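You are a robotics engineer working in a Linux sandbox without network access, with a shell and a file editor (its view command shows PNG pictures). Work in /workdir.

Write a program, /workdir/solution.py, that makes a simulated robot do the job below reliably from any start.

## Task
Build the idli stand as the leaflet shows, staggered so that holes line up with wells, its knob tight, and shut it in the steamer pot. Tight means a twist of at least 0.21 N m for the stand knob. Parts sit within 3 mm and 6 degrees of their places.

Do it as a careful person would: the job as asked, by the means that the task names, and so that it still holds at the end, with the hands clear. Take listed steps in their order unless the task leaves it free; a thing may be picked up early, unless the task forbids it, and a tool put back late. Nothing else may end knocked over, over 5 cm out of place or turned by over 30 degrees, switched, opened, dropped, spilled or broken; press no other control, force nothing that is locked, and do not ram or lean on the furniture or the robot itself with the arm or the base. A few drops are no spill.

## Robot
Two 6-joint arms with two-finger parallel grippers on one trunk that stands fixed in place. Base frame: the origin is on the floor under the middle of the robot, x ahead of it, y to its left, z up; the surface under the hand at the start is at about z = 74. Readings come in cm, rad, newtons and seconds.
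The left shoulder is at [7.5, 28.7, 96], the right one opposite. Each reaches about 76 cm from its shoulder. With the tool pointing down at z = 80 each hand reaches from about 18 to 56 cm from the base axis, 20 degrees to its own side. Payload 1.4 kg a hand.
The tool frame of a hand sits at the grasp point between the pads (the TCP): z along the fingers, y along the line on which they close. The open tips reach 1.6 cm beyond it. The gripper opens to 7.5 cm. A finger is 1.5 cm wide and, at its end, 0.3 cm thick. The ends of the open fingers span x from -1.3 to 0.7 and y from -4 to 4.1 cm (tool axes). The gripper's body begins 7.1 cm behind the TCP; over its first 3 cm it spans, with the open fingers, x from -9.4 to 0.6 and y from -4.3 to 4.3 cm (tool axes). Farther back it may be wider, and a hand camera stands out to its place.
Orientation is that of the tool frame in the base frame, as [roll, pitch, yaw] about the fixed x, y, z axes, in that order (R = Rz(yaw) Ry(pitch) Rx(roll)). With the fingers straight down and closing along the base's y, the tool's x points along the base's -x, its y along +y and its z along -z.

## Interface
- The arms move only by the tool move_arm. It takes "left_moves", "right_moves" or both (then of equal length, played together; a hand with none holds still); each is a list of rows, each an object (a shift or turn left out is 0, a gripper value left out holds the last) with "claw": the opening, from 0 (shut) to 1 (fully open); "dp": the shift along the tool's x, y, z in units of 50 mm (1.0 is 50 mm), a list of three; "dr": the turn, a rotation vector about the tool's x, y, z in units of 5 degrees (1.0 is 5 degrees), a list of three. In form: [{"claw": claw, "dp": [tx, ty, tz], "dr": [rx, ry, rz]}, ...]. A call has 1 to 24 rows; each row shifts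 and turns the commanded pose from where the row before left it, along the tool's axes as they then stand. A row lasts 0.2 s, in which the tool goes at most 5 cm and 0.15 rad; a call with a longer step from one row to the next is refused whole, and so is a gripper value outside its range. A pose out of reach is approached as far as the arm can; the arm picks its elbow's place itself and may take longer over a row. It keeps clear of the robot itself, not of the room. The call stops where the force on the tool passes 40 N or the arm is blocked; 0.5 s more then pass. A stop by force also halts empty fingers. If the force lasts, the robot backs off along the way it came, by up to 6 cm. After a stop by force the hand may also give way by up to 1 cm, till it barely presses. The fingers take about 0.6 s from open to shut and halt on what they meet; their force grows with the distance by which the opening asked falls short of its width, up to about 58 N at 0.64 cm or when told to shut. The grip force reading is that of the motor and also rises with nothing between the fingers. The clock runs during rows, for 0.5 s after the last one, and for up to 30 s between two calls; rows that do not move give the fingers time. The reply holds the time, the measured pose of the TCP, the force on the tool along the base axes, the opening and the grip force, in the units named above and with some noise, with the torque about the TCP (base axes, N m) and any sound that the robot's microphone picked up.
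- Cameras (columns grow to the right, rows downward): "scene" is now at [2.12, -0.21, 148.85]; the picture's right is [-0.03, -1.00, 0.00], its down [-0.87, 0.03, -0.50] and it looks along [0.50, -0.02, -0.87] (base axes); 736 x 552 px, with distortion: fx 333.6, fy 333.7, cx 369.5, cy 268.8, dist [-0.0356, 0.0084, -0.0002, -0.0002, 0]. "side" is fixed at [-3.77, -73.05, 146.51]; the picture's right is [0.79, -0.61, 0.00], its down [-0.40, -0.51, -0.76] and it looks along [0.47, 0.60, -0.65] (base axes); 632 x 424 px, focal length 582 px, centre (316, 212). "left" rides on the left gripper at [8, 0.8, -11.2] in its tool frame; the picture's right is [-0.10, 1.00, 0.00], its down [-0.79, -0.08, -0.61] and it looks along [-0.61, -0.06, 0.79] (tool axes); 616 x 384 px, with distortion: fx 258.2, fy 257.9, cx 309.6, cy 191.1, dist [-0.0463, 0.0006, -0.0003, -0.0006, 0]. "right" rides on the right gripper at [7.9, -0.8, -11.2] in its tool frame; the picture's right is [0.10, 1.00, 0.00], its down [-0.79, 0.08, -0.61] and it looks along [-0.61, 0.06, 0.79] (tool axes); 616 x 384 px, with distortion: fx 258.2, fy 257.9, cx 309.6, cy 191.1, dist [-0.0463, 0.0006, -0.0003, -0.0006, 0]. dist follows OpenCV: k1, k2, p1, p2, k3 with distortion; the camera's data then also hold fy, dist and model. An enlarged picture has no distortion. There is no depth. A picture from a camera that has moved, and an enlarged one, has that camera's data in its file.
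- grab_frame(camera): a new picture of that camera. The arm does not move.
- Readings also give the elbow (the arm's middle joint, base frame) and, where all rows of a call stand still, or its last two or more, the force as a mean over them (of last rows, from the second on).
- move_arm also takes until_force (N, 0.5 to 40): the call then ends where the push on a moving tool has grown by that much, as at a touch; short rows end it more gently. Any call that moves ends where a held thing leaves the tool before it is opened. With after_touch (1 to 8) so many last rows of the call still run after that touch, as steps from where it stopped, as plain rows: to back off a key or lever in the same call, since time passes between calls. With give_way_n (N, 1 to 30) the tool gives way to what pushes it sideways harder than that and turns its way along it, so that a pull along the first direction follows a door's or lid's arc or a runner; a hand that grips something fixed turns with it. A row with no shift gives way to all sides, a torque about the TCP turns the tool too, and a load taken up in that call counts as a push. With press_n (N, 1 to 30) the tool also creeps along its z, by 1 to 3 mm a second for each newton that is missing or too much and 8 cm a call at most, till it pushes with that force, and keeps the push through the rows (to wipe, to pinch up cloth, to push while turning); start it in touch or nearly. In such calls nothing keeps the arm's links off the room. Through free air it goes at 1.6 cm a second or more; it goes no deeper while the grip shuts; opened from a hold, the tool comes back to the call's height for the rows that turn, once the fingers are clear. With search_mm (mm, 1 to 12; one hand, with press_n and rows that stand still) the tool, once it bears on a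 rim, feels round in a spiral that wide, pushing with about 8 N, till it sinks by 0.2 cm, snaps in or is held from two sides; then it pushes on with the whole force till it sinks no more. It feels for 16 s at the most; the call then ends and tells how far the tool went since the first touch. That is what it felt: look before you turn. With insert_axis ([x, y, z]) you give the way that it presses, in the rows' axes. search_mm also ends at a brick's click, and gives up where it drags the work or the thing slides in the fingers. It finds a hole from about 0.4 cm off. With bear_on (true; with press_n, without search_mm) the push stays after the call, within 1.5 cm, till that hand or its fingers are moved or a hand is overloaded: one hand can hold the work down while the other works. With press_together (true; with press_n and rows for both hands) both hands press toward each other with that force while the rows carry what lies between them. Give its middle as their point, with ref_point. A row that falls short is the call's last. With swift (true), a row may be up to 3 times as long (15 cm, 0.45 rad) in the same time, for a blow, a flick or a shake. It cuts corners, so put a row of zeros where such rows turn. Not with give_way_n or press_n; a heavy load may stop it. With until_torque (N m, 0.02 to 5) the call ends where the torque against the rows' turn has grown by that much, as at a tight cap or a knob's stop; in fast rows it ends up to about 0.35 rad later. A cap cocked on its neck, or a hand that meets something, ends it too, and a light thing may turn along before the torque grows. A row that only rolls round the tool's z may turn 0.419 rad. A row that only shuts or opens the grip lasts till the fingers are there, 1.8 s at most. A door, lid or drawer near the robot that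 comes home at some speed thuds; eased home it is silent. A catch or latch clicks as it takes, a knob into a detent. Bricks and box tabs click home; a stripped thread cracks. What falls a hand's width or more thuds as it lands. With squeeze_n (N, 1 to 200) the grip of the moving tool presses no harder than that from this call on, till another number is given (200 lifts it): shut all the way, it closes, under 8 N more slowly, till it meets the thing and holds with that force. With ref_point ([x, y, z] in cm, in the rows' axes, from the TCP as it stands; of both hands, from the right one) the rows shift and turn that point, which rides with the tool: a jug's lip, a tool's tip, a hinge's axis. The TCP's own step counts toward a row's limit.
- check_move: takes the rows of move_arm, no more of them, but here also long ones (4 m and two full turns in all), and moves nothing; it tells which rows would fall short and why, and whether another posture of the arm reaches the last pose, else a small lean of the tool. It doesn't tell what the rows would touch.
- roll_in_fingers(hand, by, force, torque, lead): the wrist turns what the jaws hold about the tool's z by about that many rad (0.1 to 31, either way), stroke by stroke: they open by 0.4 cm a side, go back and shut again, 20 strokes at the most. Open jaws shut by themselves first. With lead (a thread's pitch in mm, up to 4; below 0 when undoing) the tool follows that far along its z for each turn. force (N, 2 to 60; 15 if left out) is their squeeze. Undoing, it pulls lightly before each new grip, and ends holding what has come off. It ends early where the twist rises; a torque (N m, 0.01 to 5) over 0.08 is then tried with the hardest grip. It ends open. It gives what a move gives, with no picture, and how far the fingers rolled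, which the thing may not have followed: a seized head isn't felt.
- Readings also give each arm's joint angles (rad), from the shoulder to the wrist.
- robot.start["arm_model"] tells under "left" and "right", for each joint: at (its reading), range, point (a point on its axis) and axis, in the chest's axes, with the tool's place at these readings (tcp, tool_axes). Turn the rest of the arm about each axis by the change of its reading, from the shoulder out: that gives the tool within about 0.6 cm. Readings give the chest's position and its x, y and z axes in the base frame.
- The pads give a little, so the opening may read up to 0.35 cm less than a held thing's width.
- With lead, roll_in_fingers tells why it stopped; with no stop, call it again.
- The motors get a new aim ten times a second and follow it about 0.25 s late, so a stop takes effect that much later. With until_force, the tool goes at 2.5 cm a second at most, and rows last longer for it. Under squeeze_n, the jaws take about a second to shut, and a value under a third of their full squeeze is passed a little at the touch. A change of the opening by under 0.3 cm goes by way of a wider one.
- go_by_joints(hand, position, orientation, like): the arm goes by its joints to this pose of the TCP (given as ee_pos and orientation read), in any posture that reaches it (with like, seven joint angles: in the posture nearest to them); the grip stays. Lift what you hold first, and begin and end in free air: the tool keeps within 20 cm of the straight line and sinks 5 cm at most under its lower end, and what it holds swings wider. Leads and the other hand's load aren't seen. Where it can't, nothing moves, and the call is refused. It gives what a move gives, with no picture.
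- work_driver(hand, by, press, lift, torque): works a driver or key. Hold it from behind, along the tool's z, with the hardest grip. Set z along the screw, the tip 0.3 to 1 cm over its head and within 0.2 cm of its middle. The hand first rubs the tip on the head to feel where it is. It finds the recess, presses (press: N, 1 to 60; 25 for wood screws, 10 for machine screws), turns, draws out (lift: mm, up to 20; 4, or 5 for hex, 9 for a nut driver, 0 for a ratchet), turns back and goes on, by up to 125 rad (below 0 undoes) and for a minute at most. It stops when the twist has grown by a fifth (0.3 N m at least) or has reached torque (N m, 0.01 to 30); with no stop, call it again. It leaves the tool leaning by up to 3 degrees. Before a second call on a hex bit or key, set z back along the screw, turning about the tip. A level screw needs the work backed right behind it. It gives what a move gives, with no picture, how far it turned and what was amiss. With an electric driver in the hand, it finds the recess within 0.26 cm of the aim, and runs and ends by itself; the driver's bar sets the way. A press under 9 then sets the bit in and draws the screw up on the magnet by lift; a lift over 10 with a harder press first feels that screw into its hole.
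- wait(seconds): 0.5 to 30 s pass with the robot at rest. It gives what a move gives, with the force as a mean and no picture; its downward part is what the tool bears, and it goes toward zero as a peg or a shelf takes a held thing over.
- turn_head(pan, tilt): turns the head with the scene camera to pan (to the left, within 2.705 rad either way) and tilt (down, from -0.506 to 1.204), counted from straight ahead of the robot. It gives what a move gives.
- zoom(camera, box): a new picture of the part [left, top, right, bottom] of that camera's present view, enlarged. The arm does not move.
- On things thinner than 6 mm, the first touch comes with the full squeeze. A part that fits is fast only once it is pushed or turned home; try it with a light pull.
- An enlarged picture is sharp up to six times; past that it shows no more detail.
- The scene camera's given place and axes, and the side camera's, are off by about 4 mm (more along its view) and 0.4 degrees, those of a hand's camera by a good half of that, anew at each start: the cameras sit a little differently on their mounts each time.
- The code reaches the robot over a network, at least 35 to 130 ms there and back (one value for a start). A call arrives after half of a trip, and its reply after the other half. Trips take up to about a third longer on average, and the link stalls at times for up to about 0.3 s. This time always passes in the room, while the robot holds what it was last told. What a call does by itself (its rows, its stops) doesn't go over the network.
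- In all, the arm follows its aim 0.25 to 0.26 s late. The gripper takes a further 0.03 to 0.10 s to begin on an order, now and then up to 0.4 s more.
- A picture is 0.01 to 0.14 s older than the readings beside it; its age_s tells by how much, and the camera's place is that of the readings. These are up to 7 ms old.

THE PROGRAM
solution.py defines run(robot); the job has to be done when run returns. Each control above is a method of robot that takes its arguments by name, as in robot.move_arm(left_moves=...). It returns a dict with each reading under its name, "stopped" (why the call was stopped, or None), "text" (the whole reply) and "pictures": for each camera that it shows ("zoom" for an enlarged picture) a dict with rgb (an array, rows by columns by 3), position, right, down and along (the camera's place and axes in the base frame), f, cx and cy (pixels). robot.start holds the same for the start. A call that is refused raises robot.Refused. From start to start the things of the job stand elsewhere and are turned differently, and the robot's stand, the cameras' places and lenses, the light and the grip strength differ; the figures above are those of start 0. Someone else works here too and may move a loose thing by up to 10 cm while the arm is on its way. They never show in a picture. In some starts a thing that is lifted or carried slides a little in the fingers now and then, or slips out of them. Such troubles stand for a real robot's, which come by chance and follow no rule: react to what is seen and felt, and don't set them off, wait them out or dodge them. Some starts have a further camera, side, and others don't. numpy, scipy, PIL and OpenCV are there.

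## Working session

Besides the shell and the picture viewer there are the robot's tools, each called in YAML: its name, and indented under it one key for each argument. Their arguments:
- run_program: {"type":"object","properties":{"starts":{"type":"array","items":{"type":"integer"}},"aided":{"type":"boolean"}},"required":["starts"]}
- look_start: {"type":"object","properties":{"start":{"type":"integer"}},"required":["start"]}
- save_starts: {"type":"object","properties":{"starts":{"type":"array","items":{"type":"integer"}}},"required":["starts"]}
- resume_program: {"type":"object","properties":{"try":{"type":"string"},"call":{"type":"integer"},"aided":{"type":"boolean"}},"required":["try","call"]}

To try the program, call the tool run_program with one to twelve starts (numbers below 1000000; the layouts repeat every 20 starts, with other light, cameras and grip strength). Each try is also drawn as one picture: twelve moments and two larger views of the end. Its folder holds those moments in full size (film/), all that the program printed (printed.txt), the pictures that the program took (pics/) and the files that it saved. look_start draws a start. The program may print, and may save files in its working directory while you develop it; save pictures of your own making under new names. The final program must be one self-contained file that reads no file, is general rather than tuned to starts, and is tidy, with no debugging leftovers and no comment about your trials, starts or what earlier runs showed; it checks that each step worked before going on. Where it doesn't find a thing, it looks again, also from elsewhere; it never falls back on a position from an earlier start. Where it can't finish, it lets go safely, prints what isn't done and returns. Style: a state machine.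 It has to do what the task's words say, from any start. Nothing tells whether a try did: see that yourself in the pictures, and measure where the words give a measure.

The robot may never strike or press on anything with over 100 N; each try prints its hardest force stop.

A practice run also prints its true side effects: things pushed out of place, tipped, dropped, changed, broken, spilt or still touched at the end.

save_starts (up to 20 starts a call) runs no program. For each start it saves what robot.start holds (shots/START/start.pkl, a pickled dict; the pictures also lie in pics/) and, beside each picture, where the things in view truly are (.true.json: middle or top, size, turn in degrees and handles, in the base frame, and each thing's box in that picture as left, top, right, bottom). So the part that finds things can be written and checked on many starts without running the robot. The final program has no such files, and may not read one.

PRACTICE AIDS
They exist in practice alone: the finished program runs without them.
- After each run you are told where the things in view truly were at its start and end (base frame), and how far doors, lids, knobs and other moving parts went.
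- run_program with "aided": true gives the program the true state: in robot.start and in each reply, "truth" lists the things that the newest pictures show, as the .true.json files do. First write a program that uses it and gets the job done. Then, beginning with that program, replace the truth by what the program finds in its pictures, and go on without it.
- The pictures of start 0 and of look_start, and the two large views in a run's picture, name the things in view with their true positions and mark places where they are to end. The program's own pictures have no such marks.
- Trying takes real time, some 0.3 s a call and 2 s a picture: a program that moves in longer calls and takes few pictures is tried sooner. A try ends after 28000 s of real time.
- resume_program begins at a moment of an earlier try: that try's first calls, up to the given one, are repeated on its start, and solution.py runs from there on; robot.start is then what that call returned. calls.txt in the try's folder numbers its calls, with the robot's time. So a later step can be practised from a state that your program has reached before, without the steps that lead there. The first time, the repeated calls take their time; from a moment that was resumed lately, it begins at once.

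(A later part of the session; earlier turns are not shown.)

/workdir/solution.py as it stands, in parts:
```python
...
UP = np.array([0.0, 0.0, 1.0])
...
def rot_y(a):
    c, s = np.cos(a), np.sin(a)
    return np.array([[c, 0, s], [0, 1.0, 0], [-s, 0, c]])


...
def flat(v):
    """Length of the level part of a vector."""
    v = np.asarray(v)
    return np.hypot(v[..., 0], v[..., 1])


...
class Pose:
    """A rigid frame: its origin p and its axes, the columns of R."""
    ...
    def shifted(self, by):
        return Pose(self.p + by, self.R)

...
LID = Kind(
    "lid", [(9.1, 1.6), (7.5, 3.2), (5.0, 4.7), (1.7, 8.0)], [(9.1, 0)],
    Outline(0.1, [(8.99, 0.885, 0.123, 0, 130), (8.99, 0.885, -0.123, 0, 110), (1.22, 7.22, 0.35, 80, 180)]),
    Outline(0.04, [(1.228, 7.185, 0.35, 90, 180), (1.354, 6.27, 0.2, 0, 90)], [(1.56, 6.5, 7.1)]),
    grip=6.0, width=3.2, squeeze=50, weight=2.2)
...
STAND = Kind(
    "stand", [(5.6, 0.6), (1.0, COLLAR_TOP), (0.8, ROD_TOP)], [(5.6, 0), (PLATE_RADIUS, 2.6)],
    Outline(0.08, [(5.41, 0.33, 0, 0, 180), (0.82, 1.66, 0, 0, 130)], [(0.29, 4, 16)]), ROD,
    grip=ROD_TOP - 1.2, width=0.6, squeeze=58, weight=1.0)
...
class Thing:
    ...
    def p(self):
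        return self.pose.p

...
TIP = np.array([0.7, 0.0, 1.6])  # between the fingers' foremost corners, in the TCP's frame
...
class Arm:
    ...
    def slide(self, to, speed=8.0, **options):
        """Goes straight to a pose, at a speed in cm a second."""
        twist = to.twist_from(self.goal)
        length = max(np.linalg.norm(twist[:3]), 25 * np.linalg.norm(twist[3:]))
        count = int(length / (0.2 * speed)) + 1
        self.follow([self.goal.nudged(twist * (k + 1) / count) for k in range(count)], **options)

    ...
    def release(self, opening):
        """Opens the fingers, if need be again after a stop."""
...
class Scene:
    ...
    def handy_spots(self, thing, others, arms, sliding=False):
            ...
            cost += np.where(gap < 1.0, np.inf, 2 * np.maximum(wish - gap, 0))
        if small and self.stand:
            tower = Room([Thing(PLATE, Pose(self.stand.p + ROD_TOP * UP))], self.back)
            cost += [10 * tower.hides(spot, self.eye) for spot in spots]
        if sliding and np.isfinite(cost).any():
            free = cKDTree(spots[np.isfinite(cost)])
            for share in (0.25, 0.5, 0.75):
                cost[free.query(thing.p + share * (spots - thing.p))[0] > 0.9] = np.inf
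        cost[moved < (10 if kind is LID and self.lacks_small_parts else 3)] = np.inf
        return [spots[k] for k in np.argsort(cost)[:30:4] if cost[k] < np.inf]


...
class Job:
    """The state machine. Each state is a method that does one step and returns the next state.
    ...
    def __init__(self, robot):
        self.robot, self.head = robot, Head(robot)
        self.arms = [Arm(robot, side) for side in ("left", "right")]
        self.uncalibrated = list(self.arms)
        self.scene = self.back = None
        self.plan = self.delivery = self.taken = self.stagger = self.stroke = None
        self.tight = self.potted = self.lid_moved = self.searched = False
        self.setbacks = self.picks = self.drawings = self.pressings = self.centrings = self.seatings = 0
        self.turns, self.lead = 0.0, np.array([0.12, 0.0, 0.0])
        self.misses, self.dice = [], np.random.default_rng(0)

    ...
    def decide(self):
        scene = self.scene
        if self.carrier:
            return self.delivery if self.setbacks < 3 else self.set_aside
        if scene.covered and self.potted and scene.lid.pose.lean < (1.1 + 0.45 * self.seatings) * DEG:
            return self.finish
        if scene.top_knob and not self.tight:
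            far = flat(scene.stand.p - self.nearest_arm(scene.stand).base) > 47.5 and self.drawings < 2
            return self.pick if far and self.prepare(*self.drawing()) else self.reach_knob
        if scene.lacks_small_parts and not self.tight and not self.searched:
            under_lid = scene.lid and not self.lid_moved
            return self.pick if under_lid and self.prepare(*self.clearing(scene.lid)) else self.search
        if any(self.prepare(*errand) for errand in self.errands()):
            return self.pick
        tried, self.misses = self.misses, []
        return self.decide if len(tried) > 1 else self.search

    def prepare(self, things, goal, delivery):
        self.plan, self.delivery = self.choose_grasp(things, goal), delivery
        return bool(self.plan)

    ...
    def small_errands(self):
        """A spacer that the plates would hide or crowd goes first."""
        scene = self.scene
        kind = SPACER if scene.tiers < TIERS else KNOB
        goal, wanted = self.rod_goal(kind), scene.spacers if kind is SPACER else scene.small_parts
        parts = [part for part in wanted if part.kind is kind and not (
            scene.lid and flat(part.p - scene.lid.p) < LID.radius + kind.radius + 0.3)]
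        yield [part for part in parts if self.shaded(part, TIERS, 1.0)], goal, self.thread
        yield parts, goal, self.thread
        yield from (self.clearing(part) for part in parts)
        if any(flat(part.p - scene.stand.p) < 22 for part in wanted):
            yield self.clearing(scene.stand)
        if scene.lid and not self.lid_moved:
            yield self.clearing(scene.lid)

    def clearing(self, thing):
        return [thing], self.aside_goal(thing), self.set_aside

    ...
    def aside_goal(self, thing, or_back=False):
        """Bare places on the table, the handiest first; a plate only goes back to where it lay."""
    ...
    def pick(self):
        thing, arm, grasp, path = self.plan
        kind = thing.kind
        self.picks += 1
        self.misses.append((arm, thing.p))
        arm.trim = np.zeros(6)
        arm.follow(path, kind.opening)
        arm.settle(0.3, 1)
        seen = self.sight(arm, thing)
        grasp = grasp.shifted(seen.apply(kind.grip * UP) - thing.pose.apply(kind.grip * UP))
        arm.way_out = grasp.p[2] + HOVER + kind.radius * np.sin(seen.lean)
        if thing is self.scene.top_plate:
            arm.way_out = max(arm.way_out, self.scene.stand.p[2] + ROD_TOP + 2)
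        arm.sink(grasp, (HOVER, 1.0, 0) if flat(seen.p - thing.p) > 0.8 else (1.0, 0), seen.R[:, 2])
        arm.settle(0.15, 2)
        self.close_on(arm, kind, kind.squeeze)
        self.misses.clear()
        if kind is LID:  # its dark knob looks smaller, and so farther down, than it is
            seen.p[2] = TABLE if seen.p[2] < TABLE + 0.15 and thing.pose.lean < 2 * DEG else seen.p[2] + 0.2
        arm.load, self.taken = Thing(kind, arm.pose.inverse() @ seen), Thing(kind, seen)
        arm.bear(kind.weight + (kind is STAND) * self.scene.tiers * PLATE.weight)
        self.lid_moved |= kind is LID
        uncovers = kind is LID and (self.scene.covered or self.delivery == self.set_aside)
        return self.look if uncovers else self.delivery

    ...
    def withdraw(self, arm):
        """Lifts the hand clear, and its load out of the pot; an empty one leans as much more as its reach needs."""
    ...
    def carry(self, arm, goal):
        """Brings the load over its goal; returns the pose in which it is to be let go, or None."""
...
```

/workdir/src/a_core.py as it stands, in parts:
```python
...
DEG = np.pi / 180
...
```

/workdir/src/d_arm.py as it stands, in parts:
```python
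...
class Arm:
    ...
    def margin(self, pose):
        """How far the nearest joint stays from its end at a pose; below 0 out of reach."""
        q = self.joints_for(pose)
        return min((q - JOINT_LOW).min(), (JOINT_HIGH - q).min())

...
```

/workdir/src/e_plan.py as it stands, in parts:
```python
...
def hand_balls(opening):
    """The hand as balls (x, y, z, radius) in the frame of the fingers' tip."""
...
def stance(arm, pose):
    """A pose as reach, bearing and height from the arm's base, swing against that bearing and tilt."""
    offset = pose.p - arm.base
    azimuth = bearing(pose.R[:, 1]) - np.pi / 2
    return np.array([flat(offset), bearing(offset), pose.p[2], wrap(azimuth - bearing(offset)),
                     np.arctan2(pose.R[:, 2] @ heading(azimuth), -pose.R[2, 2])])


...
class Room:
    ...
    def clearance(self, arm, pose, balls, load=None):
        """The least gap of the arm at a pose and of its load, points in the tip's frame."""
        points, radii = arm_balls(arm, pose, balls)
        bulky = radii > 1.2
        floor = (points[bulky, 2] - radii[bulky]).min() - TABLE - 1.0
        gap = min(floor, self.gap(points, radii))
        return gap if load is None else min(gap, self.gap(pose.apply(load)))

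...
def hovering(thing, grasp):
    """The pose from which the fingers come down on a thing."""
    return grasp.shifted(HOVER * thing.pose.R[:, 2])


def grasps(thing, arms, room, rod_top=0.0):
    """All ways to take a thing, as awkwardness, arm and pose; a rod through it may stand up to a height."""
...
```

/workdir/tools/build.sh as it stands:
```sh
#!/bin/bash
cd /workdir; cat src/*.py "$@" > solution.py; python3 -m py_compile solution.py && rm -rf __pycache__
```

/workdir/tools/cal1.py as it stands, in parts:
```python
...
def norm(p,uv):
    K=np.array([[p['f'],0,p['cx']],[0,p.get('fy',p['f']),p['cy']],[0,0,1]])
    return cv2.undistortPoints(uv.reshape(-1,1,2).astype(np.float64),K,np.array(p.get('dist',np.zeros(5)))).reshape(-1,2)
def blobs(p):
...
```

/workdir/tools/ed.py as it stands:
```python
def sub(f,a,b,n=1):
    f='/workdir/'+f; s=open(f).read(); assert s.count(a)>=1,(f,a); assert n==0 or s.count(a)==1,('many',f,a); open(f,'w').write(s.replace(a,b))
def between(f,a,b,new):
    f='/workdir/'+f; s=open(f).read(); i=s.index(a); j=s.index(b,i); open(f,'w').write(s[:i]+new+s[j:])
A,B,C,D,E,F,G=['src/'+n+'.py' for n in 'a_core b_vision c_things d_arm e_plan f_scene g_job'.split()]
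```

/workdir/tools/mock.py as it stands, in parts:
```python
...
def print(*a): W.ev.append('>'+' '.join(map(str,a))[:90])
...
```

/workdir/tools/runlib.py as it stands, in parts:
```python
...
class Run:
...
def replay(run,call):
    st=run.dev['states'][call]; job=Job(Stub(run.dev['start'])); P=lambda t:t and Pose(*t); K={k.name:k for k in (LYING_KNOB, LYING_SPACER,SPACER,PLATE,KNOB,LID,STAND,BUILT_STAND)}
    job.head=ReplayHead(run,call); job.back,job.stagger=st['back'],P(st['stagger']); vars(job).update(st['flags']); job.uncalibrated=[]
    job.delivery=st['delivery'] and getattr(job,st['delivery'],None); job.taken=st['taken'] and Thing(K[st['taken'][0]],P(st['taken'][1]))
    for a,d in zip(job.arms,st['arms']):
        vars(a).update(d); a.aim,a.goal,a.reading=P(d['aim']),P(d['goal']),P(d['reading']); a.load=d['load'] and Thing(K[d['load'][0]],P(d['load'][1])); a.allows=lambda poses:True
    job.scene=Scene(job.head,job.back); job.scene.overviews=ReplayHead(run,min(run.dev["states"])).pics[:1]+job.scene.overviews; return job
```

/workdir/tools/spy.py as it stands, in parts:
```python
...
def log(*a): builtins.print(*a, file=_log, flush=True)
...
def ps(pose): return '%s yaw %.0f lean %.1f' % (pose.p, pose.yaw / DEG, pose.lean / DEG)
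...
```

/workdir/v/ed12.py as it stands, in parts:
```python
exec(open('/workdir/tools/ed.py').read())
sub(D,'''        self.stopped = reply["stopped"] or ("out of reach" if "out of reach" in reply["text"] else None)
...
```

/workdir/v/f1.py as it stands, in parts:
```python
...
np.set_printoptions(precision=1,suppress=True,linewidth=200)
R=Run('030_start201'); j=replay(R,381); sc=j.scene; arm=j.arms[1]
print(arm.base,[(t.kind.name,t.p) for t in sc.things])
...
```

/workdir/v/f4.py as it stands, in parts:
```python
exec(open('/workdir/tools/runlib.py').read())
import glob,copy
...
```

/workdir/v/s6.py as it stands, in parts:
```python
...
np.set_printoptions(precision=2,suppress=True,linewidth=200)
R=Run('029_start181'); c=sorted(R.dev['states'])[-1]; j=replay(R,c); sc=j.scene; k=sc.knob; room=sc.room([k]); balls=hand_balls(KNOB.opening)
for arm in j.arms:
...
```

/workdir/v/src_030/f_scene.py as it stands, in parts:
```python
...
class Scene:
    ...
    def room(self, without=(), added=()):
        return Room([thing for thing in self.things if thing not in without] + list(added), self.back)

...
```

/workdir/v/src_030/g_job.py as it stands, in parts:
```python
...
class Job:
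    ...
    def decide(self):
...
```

```bash
cd /workdir; cat v/m1.txt v/m2.txt | grep -c 'The stand is built'; cat > v/f5.py <<'E'
exec(open('/workdir/tools/runlib.py').read())
np.set_printoptions(precision=1,suppress=True,linewidth=200)
for n,c in (('030_start201',381),('029_start181',None)):
  R=Run(n); c=c or sorted(R.dev['states'])[9]; j=replay(R,c); sc=j.scene; print(n,sc.tiers,sc.knob.p)
  for cost,arm,g in sorted(grasps(sc.knob,j.arms,sc.room([sc.knob])),key=lambda o:o[0])[:8]:
    print('  %.1f'%cost,arm.side,stance(arm,g)*[1,1/DEG,1,1/DEG,1/DEG],'margin %.2f gap %.1f'%(arm.margin(g),min(sc.room([sc.knob]).clearance(arm,p,hand_balls(4.5)) for p in (g,hovering(sc.knob,g)))))
  s=j.decide(); t,arm,g,path=j.plan; print(s.__name__,t.kind.name,stance(arm,g)*[1,1/DEG,1,1/DEG,1/DEG],j.delivery.__name__, 'path gap',[round(sc.room([t]).clearance(arm,p,hand_balls(4.5)),1) for p in path])
E
python3 v/f5.py | sed 's/np.float64//g'
```

```text
37
030_start201 4 [ 20.4 -30.8  74.2]
  0.4 right [ 13.9  -1.5  76.3 -39.4 -32. ] margin 0.62 gap 1.2
  0.7 right [ 13.9  -1.2  76.3 -47.2 -32. ] margin 0.65 gap 1.0
  1.0 right [ 14.   -0.9  76.3 -55.  -32. ] margin 0.69 gap 0.9
  1.1 right [ 14.1  -6.   76.3  62.7 -32. ] margin 0.74 gap 0.9
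  1.3 right [ 14.1  -0.7  76.3 -62.7 -32. ] margin 0.73 gap 0.8
  1.4 right [ 14.2  -6.2  76.3  70.3 -32. ] margin 0.73 gap 0.8
  1.8 right [ 14.2  -0.5  76.3 -70.3 -32. ] margin 0.73 gap 0.6
  1.8 right [ 13.8  -1.8  76.3 -31.6 -32. ] margin 0.60 gap 0.5
pick knob [ 13.9  -1.5  76.3 -39.4 -32. ] set_aside path gap [(8.2), (7.2), (6.2), (5.3), (5.6), (5.9), (6.7), (7.7), (8.2), (6.9), (4.7), (3.5), (2.4), (1.7), (1.3), (1.2)]
029_start181 4 [ 20.5 -30.2  74.2]
  0.3 right [ 13.9   1.1  76.3 -39.4 -32. ] margin 0.62 gap 1.3
  0.5 right [ 13.9   1.4  76.3 -47.2 -32. ] margin 0.65 gap 1.1
  0.9 right [ 14.    1.7  76.3 -55.  -32. ] margin 0.68 gap 0.9
  1.1 right [ 14.1  -3.5  76.3  62.7 -32. ] margin 0.75 gap 0.9
  1.2 right [ 14.1   1.9  76.3 -62.7 -32. ] margin 0.73 gap 0.8
  1.4 right [ 14.2  -3.6  76.3  70.3 -32. ] margin 0.71 gap 0.8
  1.5 right [ 14.2   2.   76.3 -70.3 -32. ] margin 0.74 gap 0.8
  1.7 right [ 13.8  -2.   76.3  23.7 -32. ] margin 0.59 gap 0.5
pick knob [ 13.9   1.1  76.3 -39.4 -32. ] set_aside path gap [(8.7), (8.7), (8.8), (10.0), (9.2), (8.6), (8.3), (8.3), (8.5), (8.9), (9.4), (9.6), (7.6), (5.5), (4.0), (3.3), (2.0), (1.2), (1.3)]
```

```bash
cd /workdir; pgrep -af fuzz; cat v/m1.txt v/m2.txt | grep -v '^   ' | grep -v 'The stand is built' | sed 's/ drop-\?0.[01]//g; s/\. / /g; s/\.\]/]/g' | cut -c1-1200 | grep -v -E '^(1003|1023)'; cat v/m1.txt v/m2.txt | grep -v '^   ' | awk '{print $1":"$3"/"$5}' | tr '\n' ' '
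```

```text
1019  sim 596 cpu 11 stroke None rspace t47 drop2.8 | rplate t47 drop1.5 | lspace t47 | lplate t33 drop0.3 | rspace t25 | lplate t25 | rspace t25 | MOVED knob [44 -7] | rlid t6 ASIDE[ 40 -53] | >Looking again: the next part can't be found or reached | lplate t33 | >Looking again: the next part can't be found or reached | >Looking again: the next part can't be found or reached | >Looking again: the next part can't be found or reached | >Not done: tightening the knob, setting the stand in the pot, shutting the pot.
1000:724/14 1001:697/14 1002:715/16 1003:476/18 1004:704/17 1005:757/25 1006:698/12 1007:694/8 1008:715/12 1009:715/16 1010:702/14 1011:835/43 1012:692/12 1013:793/22 1014:695/13 1015:729/16 1016:693/13 1017:734/12 1018:733/13 1019:596/11 1020:731/14 1021:721/14 1022:704/14 1023:508/22 1024:702/15 1025:720/15 1026:702/12 1027:727/17 1028:705/14 1029:742/19 1030:725/13 1031:700/16 1032:733/15 1033:731/14 1034:733/15 1035:718/15 1036:727/16 1037:704/12 1038:727/13 1039:726/13 
```

```bash
cd /workdir; cat > v/ed13.py <<'E'
exec(open('/workdir/tools/ed.py').read())
sub(G,'self.tight = self.potted = self.lid_moved = self.searched = False','self.tight = self.potted = self.searched = False')
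sub(G,'self.misses, self.dice = [], np.random.default_rng(0)','self.misses, self.lifted, self.dice = [], set(), np.random.default_rng(0)')
sub(G,'under_lid = scene.lid and not self.lid_moved','under_lid = scene.lid and LID not in self.lifted')
sub(G,'''        if any(flat(part.p - scene.stand.p) < 22 for part in wanted):
            yield self.clearing(scene.stand)
        if scene.lid and not self.lid_moved:
''','''        hidden = not wanted and self.setbacks > 2 and STAND not in self.lifted
        if hidden or any(flat(part.p - scene.stand.p) < 22 for part in wanted):
            yield self.clearing(scene.stand)
        if scene.lid and LID not in self.lifted:
''')
sub(G,'        self.lid_moved |= kind is LID\n','        self.lifted.add(kind)\n')
sub(F,'cost[moved < (10 if kind is LID and self.lacks_small_parts else 3)] = np.inf','cost[moved < (10 if kind in (LID, STAND) and self.lacks_small_parts else 3)] = np.inf')
sub(G,'"""A spacer that the plates would hide or crowd goes first."""','"""A spacer that the plates would hide or crowd goes first; for a missing one, what may hide it is moved."""')
E
python3 v/ed13.py; tools/build.sh; grep -n lid_moved solution.py; python3 v/fuzz.py '[1019]' | sed 's/ drop-\?0.[01]//g; s/\. / /g; s/\.\]/]/g' | cut -c1-900
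cat > v/exp_knob.py <<'E'


# practice experiment: tip the knob over at the beginning
DONE = []
_decide = Job.decide
def decide(self):
    if not DONE and self.scene.knob and self.prepare(*self.clearing(self.scene.knob)):
        DONE.append(1); self.delivery = self.tip_over
        return self.pick
    if DONE and len(DONE) == 2 and self.scene.knob and not self.scene.knob.kind.feet and not self.carrier:
        log('KNOB UPRIGHT', self.scene.knob.p); raise Halt
    return _decide(self)
def tip_over(self):
    arm = self.carrier; rng = np.random.default_rng(int(abs(arm.error[3]) * 1e7))
    self.carry(arm, self.aside_goal(self.taken, or_back=True))
    tilt = stance(arm, arm.goal)[4]
    arm.slide(arm.goal.shifted(-rng.uniform(0.5, 1.5) * UP) @ Pose(np.zeros(3), rot_y((tilt + 5 * DEG) if tilt > 25 * DEG else -38 * DEG)), 8)
    log('    TIP OVER', ps(arm.load_pose))
    DONE.append(1); arm.way_out = arm.goal.p[2] + 3
    arm.release(7.4); self.withdraw(arm)
    return self.look
Job.decide = decide; Job.tip_over = tip_over
E
echo 'LIMIT=330' > v/lim2.py; tools/build.sh v/lim2.py v/exp_knob.py tools/spy.py
```

```text
1019  sim 859 cpu 12 stroke ('r', 180, 6) rspace t47 drop2.8 | rplate t47 drop1.5 | lspace t47 | lplate t33 drop0.3 | rspace t25 | lplate t25 | rspace t25 | MOVED knob [44 -7] | rlid t6 ASIDE[ 40 -53] | >Looking again: the next part can't be found or reached | lplate t33 | >Looking again: the next part can't be found or reached | rstand t33 ASIDE[ 27 -39] | rknob t6 drop0.7 | rstand t46 | rlid t25 | >The stand is built, its knob is tight and it is shut in the pot.
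      pot [ 50 -32] stand [35 -7] small s[ 39 -21] s[55 -5] s[ 29 -20] k[ 50 -11] s[ 50 -18]
```

run_program:
  starts: [0,2,5,9,14,17,18,11]

```text
start 0: the program ran to its end; ended at 331 s after 368 calls; force stops 0; side effects: idli sleeve3 is still touched; picture: runs/031_start0/film.png
truly, at the start (base frame, cm): idli stand middle [50.1, -3.8, 82.1], turned 79.0 degrees; spacer sleeve middle [34.5, -3.1, 75.0], turned -71.0 degrees; idli plate middle [36.7, 36.1, 75.5], turned -89.0 degrees; spacer sleeve middle [26.4, -21.1, 75.0], turned -155.0 degrees; idli plate middle [36.9, 18.1, 75.5], turned -64.0 degrees; spacer sleeve middle [61.2, -7.6, 75.0], turned -143.0 degrees; idli plate middle [54.8, 36.4, 75.5], turned -129.0 degrees; spacer sleeve middle [30.4, 2.4, 75.0], turned -115.0 degrees; idli plate middle [55.0, 18.3, 75.5], turned -79.0 degrees; steamer pot middle [54.7, -27.0, 81.8], turned -45.0 degrees; steamer lid middle [38.2, -40.5, 77.8], turned -90.0 degrees; stand knob middle [35.4, -17.0, 76.0], turned -104.0 degrees; orange tray middle [34.7, -18.5, 74.5], turned -90.0 degrees; teal tray middle [45.9, 27.2, 74.5], turned -89.0 degrees
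truly, at the end (base frame, cm): idli stand middle [50.0, -3.8, 82.1], turned 79.0 degrees; spacer sleeve middle [34.5, -3.1, 75.0], turned -71.0 degrees; idli plate middle [36.7, 36.1, 75.5], turned -89.0 degrees; spacer sleeve middle [26.4, -21.1, 75.0], turned -155.0 degrees; idli plate middle [36.9, 18.1, 75.5], turned -64.0 degrees; spacer sleeve middle [50.0, -3.8, 76.6], turned -130.0 degrees; idli plate middle [54.8, 36.4, 75.5], turned -129.0 degrees; spacer sleeve middle [50.0, -3.9, 90.5], turned -137.0 degrees; idli plate middle [49.9, -3.8, 77.7], turned -88.0 degrees; steamer pot middle [54.7, -27.0, 81.8], turned -45.0 degrees; steamer lid middle [37.1, -50.8, 77.8], turned -106.0 degrees; stand knob middle [41.5, 6.2, 75.6], turned -34.0 degrees; orange tray middle [34.7, -18.5, 74.5], turned -90.0 degrees; leaflet middle [77.1, -4.1, 87.3], turned -90.0 degrees; teal tray middle [45.9, 27.2, 74.5], turned -89.0 degrees; paste cup middle [74.7, 26.5, 77.6], turned -90.0 degrees
Looking again: the fingers have not closed on the lying knob.
dev halt

start 2: the program ran to its end; ended at 324 s after 309 calls; force stops 0; side effects: none; picture: runs/031_start2/film.png
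truly, at the start (base frame, cm): idli stand middle [47.9, -14.3, 82.1], turned 173.0 degrees; spacer sleeve middle [24.0, -8.5, 75.0], turned 149.0 degrees; idli plate middle [32.1, 24.4, 75.5], turned -92.0 degrees; spacer sleeve middle [25.9, -19.0, 75.0], turned 74.0 degrees; idli plate middle [31.4, 6.3, 75.5], turned -67.0 degrees; spacer sleeve middle [35.5, -10.8, 75.0], turned 166.0 degrees; idli plate middle [57.2, 30.5, 75.4], turned -98.0 degrees; spacer sleeve middle [38.3, -6.2, 75.0], turned -99.0 degrees; idli plate middle [49.5, 5.6, 75.5], turned -82.0 degrees; steamer pot middle [49.7, -37.0, 81.8], turned -45.0 degrees; steamer lid middle [33.2, -50.5, 77.8], turned -90.0 degrees; stand knob middle [37.6, -18.6, 75.6], turned 156.0 degrees; orange tray middle [28.2, -30.3, 74.5], turned -92.0 degrees; teal tray middle [40.8, 15.0, 74.5], turned -92.0 degrees
truly, at the end (base frame, cm): idli stand middle [47.6, -14.4, 82.1], turned 173.0 degrees; spacer sleeve middle [47.6, -14.5, 79.9], turned 75.0 degrees; idli plate middle [32.1, 24.4, 75.5], turned -92.0 degrees; spacer sleeve middle [25.9, -19.0, 75.0], turned 74.0 degrees; idli plate middle [47.6, -14.4, 77.7], turned -101.0 degrees; spacer sleeve middle [35.5, -10.8, 75.0], turned 166.0 degrees; idli plate middle [57.2, 30.5, 75.4], turned -98.0 degrees; spacer sleeve middle [47.7, -14.5, 76.6], turned -115.0 degrees; idli plate middle [49.5, 5.6, 75.5], turned -82.0 degrees; steamer pot middle [49.7, -37.0, 81.8], turned -45.0 degrees; steamer lid middle [33.2, -50.5, 77.8], turned -90.0 degrees; stand knob middle [27.6, -10.9, 75.6], turned -2.0 degrees; orange tray middle [28.2, -30.3, 74.5], turned -92.0 degrees
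Looking again: there is no place for the lying knob.
dev halt

start 5: the program ran to its end; ended at 129 s after 118 calls; force stops 0; side effects: none; picture: runs/031_start5/film.png
truly, at the start (base frame, cm): idli stand middle [57.0, 2.0, 82.1], turned 177.0 degrees; spacer sleeve middle [26.0, -0.1, 75.0], turned -138.0 degrees; idli plate middle [35.6, 36.6, 75.5], turned -88.0 degrees; spacer sleeve middle [31.0, -3.5, 75.0], turned -76.0 degrees; idli plate middle [36.1, 18.5, 75.5], turned -63.0 degrees; spacer sleeve middle [37.1, 0.1, 75.0], turned -104.0 degrees; idli plate middle [53.7, 37.0, 75.5], turned -128.0 degrees; spacer sleeve middle [45.8, -5.5, 75.0], turned 112.0 degrees; idli plate middle [54.2, 19.0, 75.5], turned -78.0 degrees; steamer pot middle [54.7, -27.0, 81.8], turned -45.0 degrees; steamer lid middle [38.2, -40.5, 77.8], turned -90.0 degrees; stand knob middle [50.3, -7.7, 75.6], turned 82.0 degrees; teal tray middle [44.9, 27.8, 74.5], turned -88.0 degrees; orange tray middle [32.3, -17.6, 74.5], turned -90.0 degrees
truly, at the end (base frame, cm): idli stand middle [57.0, 2.0, 82.1], turned 177.0 degrees; spacer sleeve middle [26.0, -0.1, 75.0], turned -138.0 degrees; idli plate middle [35.6, 36.6, 75.5], turned -88.0 degrees; spacer sleeve middle [31.0, -3.5, 75.0], turned -76.0 degrees; idli plate middle [36.1, 18.5, 75.5], turned -63.0 degrees; spacer sleeve middle [37.1, 0.1, 75.0], turned -104.0 degrees; idli plate middle [53.7, 37.0, 75.5], turned -128.0 degrees; spacer sleeve middle [45.8, -5.5, 75.0], turned 112.0 degrees; idli plate middle [54.2, 19.0, 75.5], turned -78.0 degrees; steamer pot middle [54.7, -27.0, 81.8], turned -45.0 degrees; steamer lid middle [38.2, -40.5, 77.8], turned -90.0 degrees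; stand knob middle [43.3, 4.1, 75.6], turned 157.0 degrees; teal tray middle [44.9, 27.8, 74.5], turned -88.0 degrees
Looking again: the right arm was stopped: stopped in row 24 (right hand): the arm was blocked; the commanded pose is now the measured one.
Looking again: the right arm was stopped: out of reach.
Looking again: the right arm was stopped: out of reach.
Looking again: the right arm was stopped: out of reach.
Looking again: the right arm was stopped: out of reach.
Looking again: the right arm was stopped: out of reach.
Looking again: the right arm was stopped: out of reach.
Looking again: the right arm was stopped: out of reach.
Not done: stacking the spacers and plates, tightening the knob, setting the stand in the pot, shutting the pot.

start 9: the program ran to its end; ended at 185 s after 194 calls; force stops 0; side effects: none; picture: runs/031_start9/film.png
truly, at the start (base frame, cm): idli stand middle [45.8, -3.8, 82.1], turned 170.0 degrees; spacer sleeve middle [29.8, -0.9, 75.0], turned -8.0 degrees; idli plate middle [31.6, 32.1, 75.5], turned -90.0 degrees; spacer sleeve middle [56.4, -5.4, 75.0], turned 161.0 degrees; idli plate middle [29.3, 13.7, 75.5], turned -84.0 degrees; spacer sleeve middle [24.0, -2.0, 75.0], turned 50.0 degrees; idli plate middle [49.7, 32.1, 75.5], turned -130.0 degrees; spacer sleeve middle [35.4, -0.3, 75.0], turned 120.0 degrees; idli plate middle [49.8, 14.0, 75.5], turned -80.0 degrees; steamer pot middle [49.7, -27.0, 81.8], turned -45.0 degrees; steamer lid middle [33.2, -40.5, 77.8], turned -90.0 degrees; stand knob middle [30.6, -17.2, 76.0], turned 167.0 degrees; orange tray middle [29.7, -18.5, 74.5], turned -90.0 degrees; teal tray middle [40.7, 23.0, 74.5], turned -90.0 degrees; leaflet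 middle [71.9, -2.1, 87.3], turned -91.0 degrees; paste cup middle [69.7, 26.5, 77.6], turned -90.0 degrees
truly, at the end (base frame, cm): idli stand middle [45.8, -3.8, 82.1], turned 170.0 degrees; spacer sleeve middle [29.8, -0.9, 75.0], turned -8.0 degrees; idli plate middle [31.6, 32.1, 75.5], turned -90.0 degrees; spacer sleeve middle [45.9, -3.9, 76.6], turned 168.0 degrees; idli plate middle [29.3, 13.7, 75.5], turned -84.0 degrees; spacer sleeve middle [24.0, -2.0, 75.0], turned 50.0 degrees; idli plate middle [49.7, 32.1, 75.5], turned -130.0 degrees; spacer sleeve middle [35.4, -0.3, 75.0], turned 120.0 degrees; idli plate middle [49.8, 14.0, 75.5], turned -80.0 degrees; steamer pot middle [49.7, -27.0, 81.8], turned -45.0 degrees; steamer lid middle [32.2, -43.3, 77.8], turned -111.0 degrees; stand knob middle [52.1, -41.9, 75.6], turned 64.0 degrees; teal tray middle [40.7, 23.0, 74.5], turned -90.0 degrees; orange tray middle [29.7, -18.5, 74.5], turned -90.0 degrees
dev halt

start 14: the program ran to its end; ended at 152 s after 139 calls; force stops 0; side effects: none; picture: runs/031_start14/film.png
truly, at the start (base frame, cm): idli stand middle [51.0, 5.2, 82.1], turned 78.0 degrees; spacer sleeve middle [44.1, -4.3, 75.0], turned 132.0 degrees; idli plate middle [36.4, 41.4, 75.5], turned -93.0 degrees; spacer sleeve middle [38.5, 8.1, 75.0], turned -11.0 degrees; idli plate middle [35.5, 23.3, 75.5], turned -68.0 degrees; spacer sleeve middle [38.4, -3.8, 75.0], turned -158.0 degrees; idli plate middle [54.5, 40.5, 75.5], turned -133.0 degrees; spacer sleeve middle [28.5, -0.3, 75.0], turned 48.0 degrees; idli plate middle [53.6, 22.4, 75.5], turned -83.0 degrees; steamer pot middle [54.7, -22.0, 81.8], turned -45.0 degrees; steamer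 lid middle [38.2, -35.5, 77.8], turned -90.0 degrees; stand knob middle [29.0, -14.9, 76.0], turned 70.0 degrees; teal tray middle [45.0, 31.9, 74.5], turned -93.0 degrees; orange tray middle [33.2, -15.4, 74.5], turned -94.0 degrees
truly, at the end (base frame, cm): idli stand middle [51.0, 5.2, 82.1], turned 78.0 degrees; spacer sleeve middle [44.1, -4.3, 75.0], turned 132.0 degrees; idli plate middle [36.4, 41.4, 75.5], turned -93.0 degrees; spacer sleeve middle [38.5, 8.1, 75.0], turned -11.0 degrees; idli plate middle [35.5, 23.3, 75.5], turned -68.0 degrees; spacer sleeve middle [38.4, -3.8, 75.0], turned -158.0 degrees; idli plate middle [54.5, 40.5, 75.5], turned -133.0 degrees; spacer sleeve middle [28.5, -0.3, 75.0], turned 48.0 degrees; idli plate middle [53.6, 22.4, 75.5], turned -83.0 degrees; steamer pot middle [54.7, -22.0, 81.8], turned -45.0 degrees; steamer lid middle [38.2, -35.5, 77.8], turned -90.0 degrees; stand knob middle [29.2, 9.9, 75.6], turned 121.0 degrees; teal tray middle [45.0, 31.9, 74.5], turned -93.0 degrees
dev halt

start 17: the program ran to its end; ended at 283 s after 321 calls; force stops 0; side effects: none; picture: runs/031_start17/film.png
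truly, at the start (base frame, cm): idli stand middle [47.1, -11.0, 82.1], turned -77.0 degrees; spacer sleeve middle [27.6, -26.1, 75.0], turned 148.0 degrees; idli plate middle [38.1, 27.2, 75.5], turned -91.0 degrees; spacer sleeve middle [33.5, -4.6, 75.0], turned -133.0 degrees; idli plate middle [37.7, 9.1, 75.5], turned -66.0 degrees; spacer sleeve middle [36.6, -9.0, 75.0], turned 144.0 degrees; idli plate middle [56.2, 26.7, 75.5], turned -131.0 degrees; spacer sleeve middle [31.8, -11.6, 75.0], turned 46.0 degrees; idli plate middle [55.7, 8.6, 75.5], turned -81.0 degrees; steamer pot middle [54.7, -37.0, 81.8], turned -45.0 degrees; steamer lid middle [38.2, -50.5, 77.8], turned -90.0 degrees; stand knob middle [26.8, -18.9, 75.6], turned -142.0 degrees; orange tray middle [34.7, -28.5, 74.5], turned -90.0 degrees; teal tray middle [46.9, 17.9, 74.5], turned -91.0 degrees; leaflet middle [76.2, -13.5, 87.3], turned -90.0 degrees
truly, at the end (base frame, cm): idli stand middle [47.1, -11.0, 82.1], turned -77.0 degrees; spacer sleeve middle [27.6, -26.1, 75.0], turned 148.0 degrees; idli plate middle [38.1, 27.2, 75.5], turned -91.0 degrees; spacer sleeve middle [33.5, -4.6, 75.0], turned -133.0 degrees; idli plate middle [37.7, 9.1, 75.5], turned -66.0 degrees; spacer sleeve middle [47.1, -11.0, 76.6], turned 130.0 degrees; idli plate middle [56.2, 26.7, 75.5], turned -131.0 degrees; spacer sleeve middle [31.8, -11.6, 75.0], turned 46.0 degrees; idli plate middle [55.7, 8.6, 75.5], turned -81.0 degrees; steamer pot middle [54.7, -37.0, 81.8], turned -45.0 degrees; steamer lid middle [45.3, -58.0, 77.8], turned -94.0 degrees; stand knob middle [29.4, -54.0, 75.6], turned 48.0 degrees; orange tray middle [34.7, -28.5, 74.5], turned -90.0 degrees
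dev halt

start 18: the program ran to its end; ended at 156 s after 148 calls; force stops 0; side effects: none; picture: runs/031_start18/film.png
truly, at the start (base frame, cm): idli stand middle [48.7, -14.0, 82.1], turned -90.0 degrees; spacer sleeve middle [35.6, -8.8, 75.0], turned -139.0 degrees; idli plate middle [37.7, 25.7, 75.5], turned -92.0 degrees; spacer sleeve middle [62.2, -11.1, 75.0], turned 110.0 degrees; idli plate middle [37.1, 7.6, 75.5], turned -67.0 degrees; spacer sleeve middle [57.4, -4.5, 75.0], turned -9.0 degrees; idli plate middle [55.8, 25.1, 75.5], turned -132.0 degrees; spacer sleeve middle [28.5, -15.9, 75.0], turned -47.0 degrees; idli plate middle [55.2, 7.0, 75.5], turned -82.0 degrees; steamer pot middle [54.7, -37.0, 81.8], turned -45.0 degrees; steamer lid middle [38.2, -50.5, 77.8], turned -90.0 degrees; stand knob middle [31.5, -30.3, 76.0], turned 42.0 degrees; orange tray middle [34.7, -28.5, 74.5], turned -90.0 degrees; teal tray middle [46.5, 16.4, 74.5], turned -92.0 degrees; leaflet middle [76.9, -13.1, 87.3], turned -89.0 degrees
truly, at the end (base frame, cm): idli stand middle [48.7, -14.0, 82.1], turned -90.0 degrees; spacer sleeve middle [35.6, -8.8, 75.0], turned -139.0 degrees; idli plate middle [37.7, 25.7, 75.5], turned -92.0 degrees; spacer sleeve middle [62.2, -11.1, 75.0], turned 110.0 degrees; idli plate middle [37.1, 7.6, 75.5], turned -67.0 degrees; spacer sleeve middle [57.4, -4.5, 75.0], turned -9.0 degrees; idli plate middle [55.8, 25.1, 75.5], turned -132.0 degrees; spacer sleeve middle [28.5, -15.9, 75.0], turned -47.0 degrees; idli plate middle [55.2, 7.0, 75.5], turned -82.0 degrees; steamer pot middle [54.7, -37.0, 81.8], turned -45.0 degrees; steamer lid middle [38.2, -50.5, 77.8], turned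 -90.0 degrees; stand knob middle [36.0, -31.7, 76.0], turned -10.0 degrees; orange tray middle [34.7, -28.5, 74.5], turned -90.0 degrees
dev halt

start 11: the program ran to its end; ended at 331 s after 350 calls; force stops 0; side effects: none; picture: runs/031_start11/film.png
truly, at the start (base frame, cm): idli stand middle [46.9, -9.9, 82.1], turned 171.0 degrees; spacer sleeve middle [25.4, -9.9, 75.0], turned -8.0 degrees; idli plate middle [25.3, 26.1, 75.5], turned -86.0 degrees; spacer sleeve middle [36.0, -9.6, 75.0], turned 152.0 degrees; idli plate middle [26.4, 8.0, 75.5], turned -61.0 degrees; spacer sleeve middle [32.4, -11.1, 75.0], turned 104.0 degrees; idli plate middle [45.8, 28.9, 75.5], turned 91.0 degrees; spacer sleeve middle [24.6, -5.4, 75.0], turned -13.0 degrees; idli plate middle [44.5, 9.1, 75.5], turned -76.0 degrees; steamer pot middle [44.7, -37.0, 81.8], turned -45.0 degrees; steamer lid middle [28.2, -50.5, 77.8], turned -90.0 degrees; stand knob middle [35.4, -18.6, 75.6], turned 20.0 degrees; teal tray middle [34.9, 17.6, 74.5], turned -86.0 degrees; orange tray middle [24.5, -25.6, 74.5], turned -90.0 degrees; leaflet middle [67.1, -13.0, 87.3], turned -88.0 degrees; paste cup middle [64.7, 16.5, 77.6], turned -90.0 degrees
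truly, at the end (base frame, cm): idli stand middle [46.7, -10.1, 82.1], turned 171.0 degrees; spacer sleeve middle [25.4, -9.9, 75.0], turned -8.0 degrees; idli plate middle [25.3, 26.1, 75.5], turned -86.0 degrees; spacer sleeve middle [46.7, -10.1, 76.6], turned 141.0 degrees; idli plate middle [46.7, -10.1, 77.7], turned -127.0 degrees; spacer sleeve middle [46.7, -10.1, 79.9], turned 63.0 degrees; idli plate middle [45.8, 28.9, 75.5], turned 91.0 degrees; spacer sleeve middle [24.6, -5.4, 75.0], turned -13.0 degrees; idli plate middle [46.7, -10.1, 81.0], turned -67.0 degrees; steamer pot middle [43.7, -37.4, 81.8], turned -40.0 degrees; steamer lid middle [30.3, -53.2, 77.8], turned -92.0 degrees; stand knob middle [56.6, -25.4, 76.0], turned 145.0 degrees; orange tray middle [24.5, -25.6, 74.5], turned -90.0 degrees
dev halt
```

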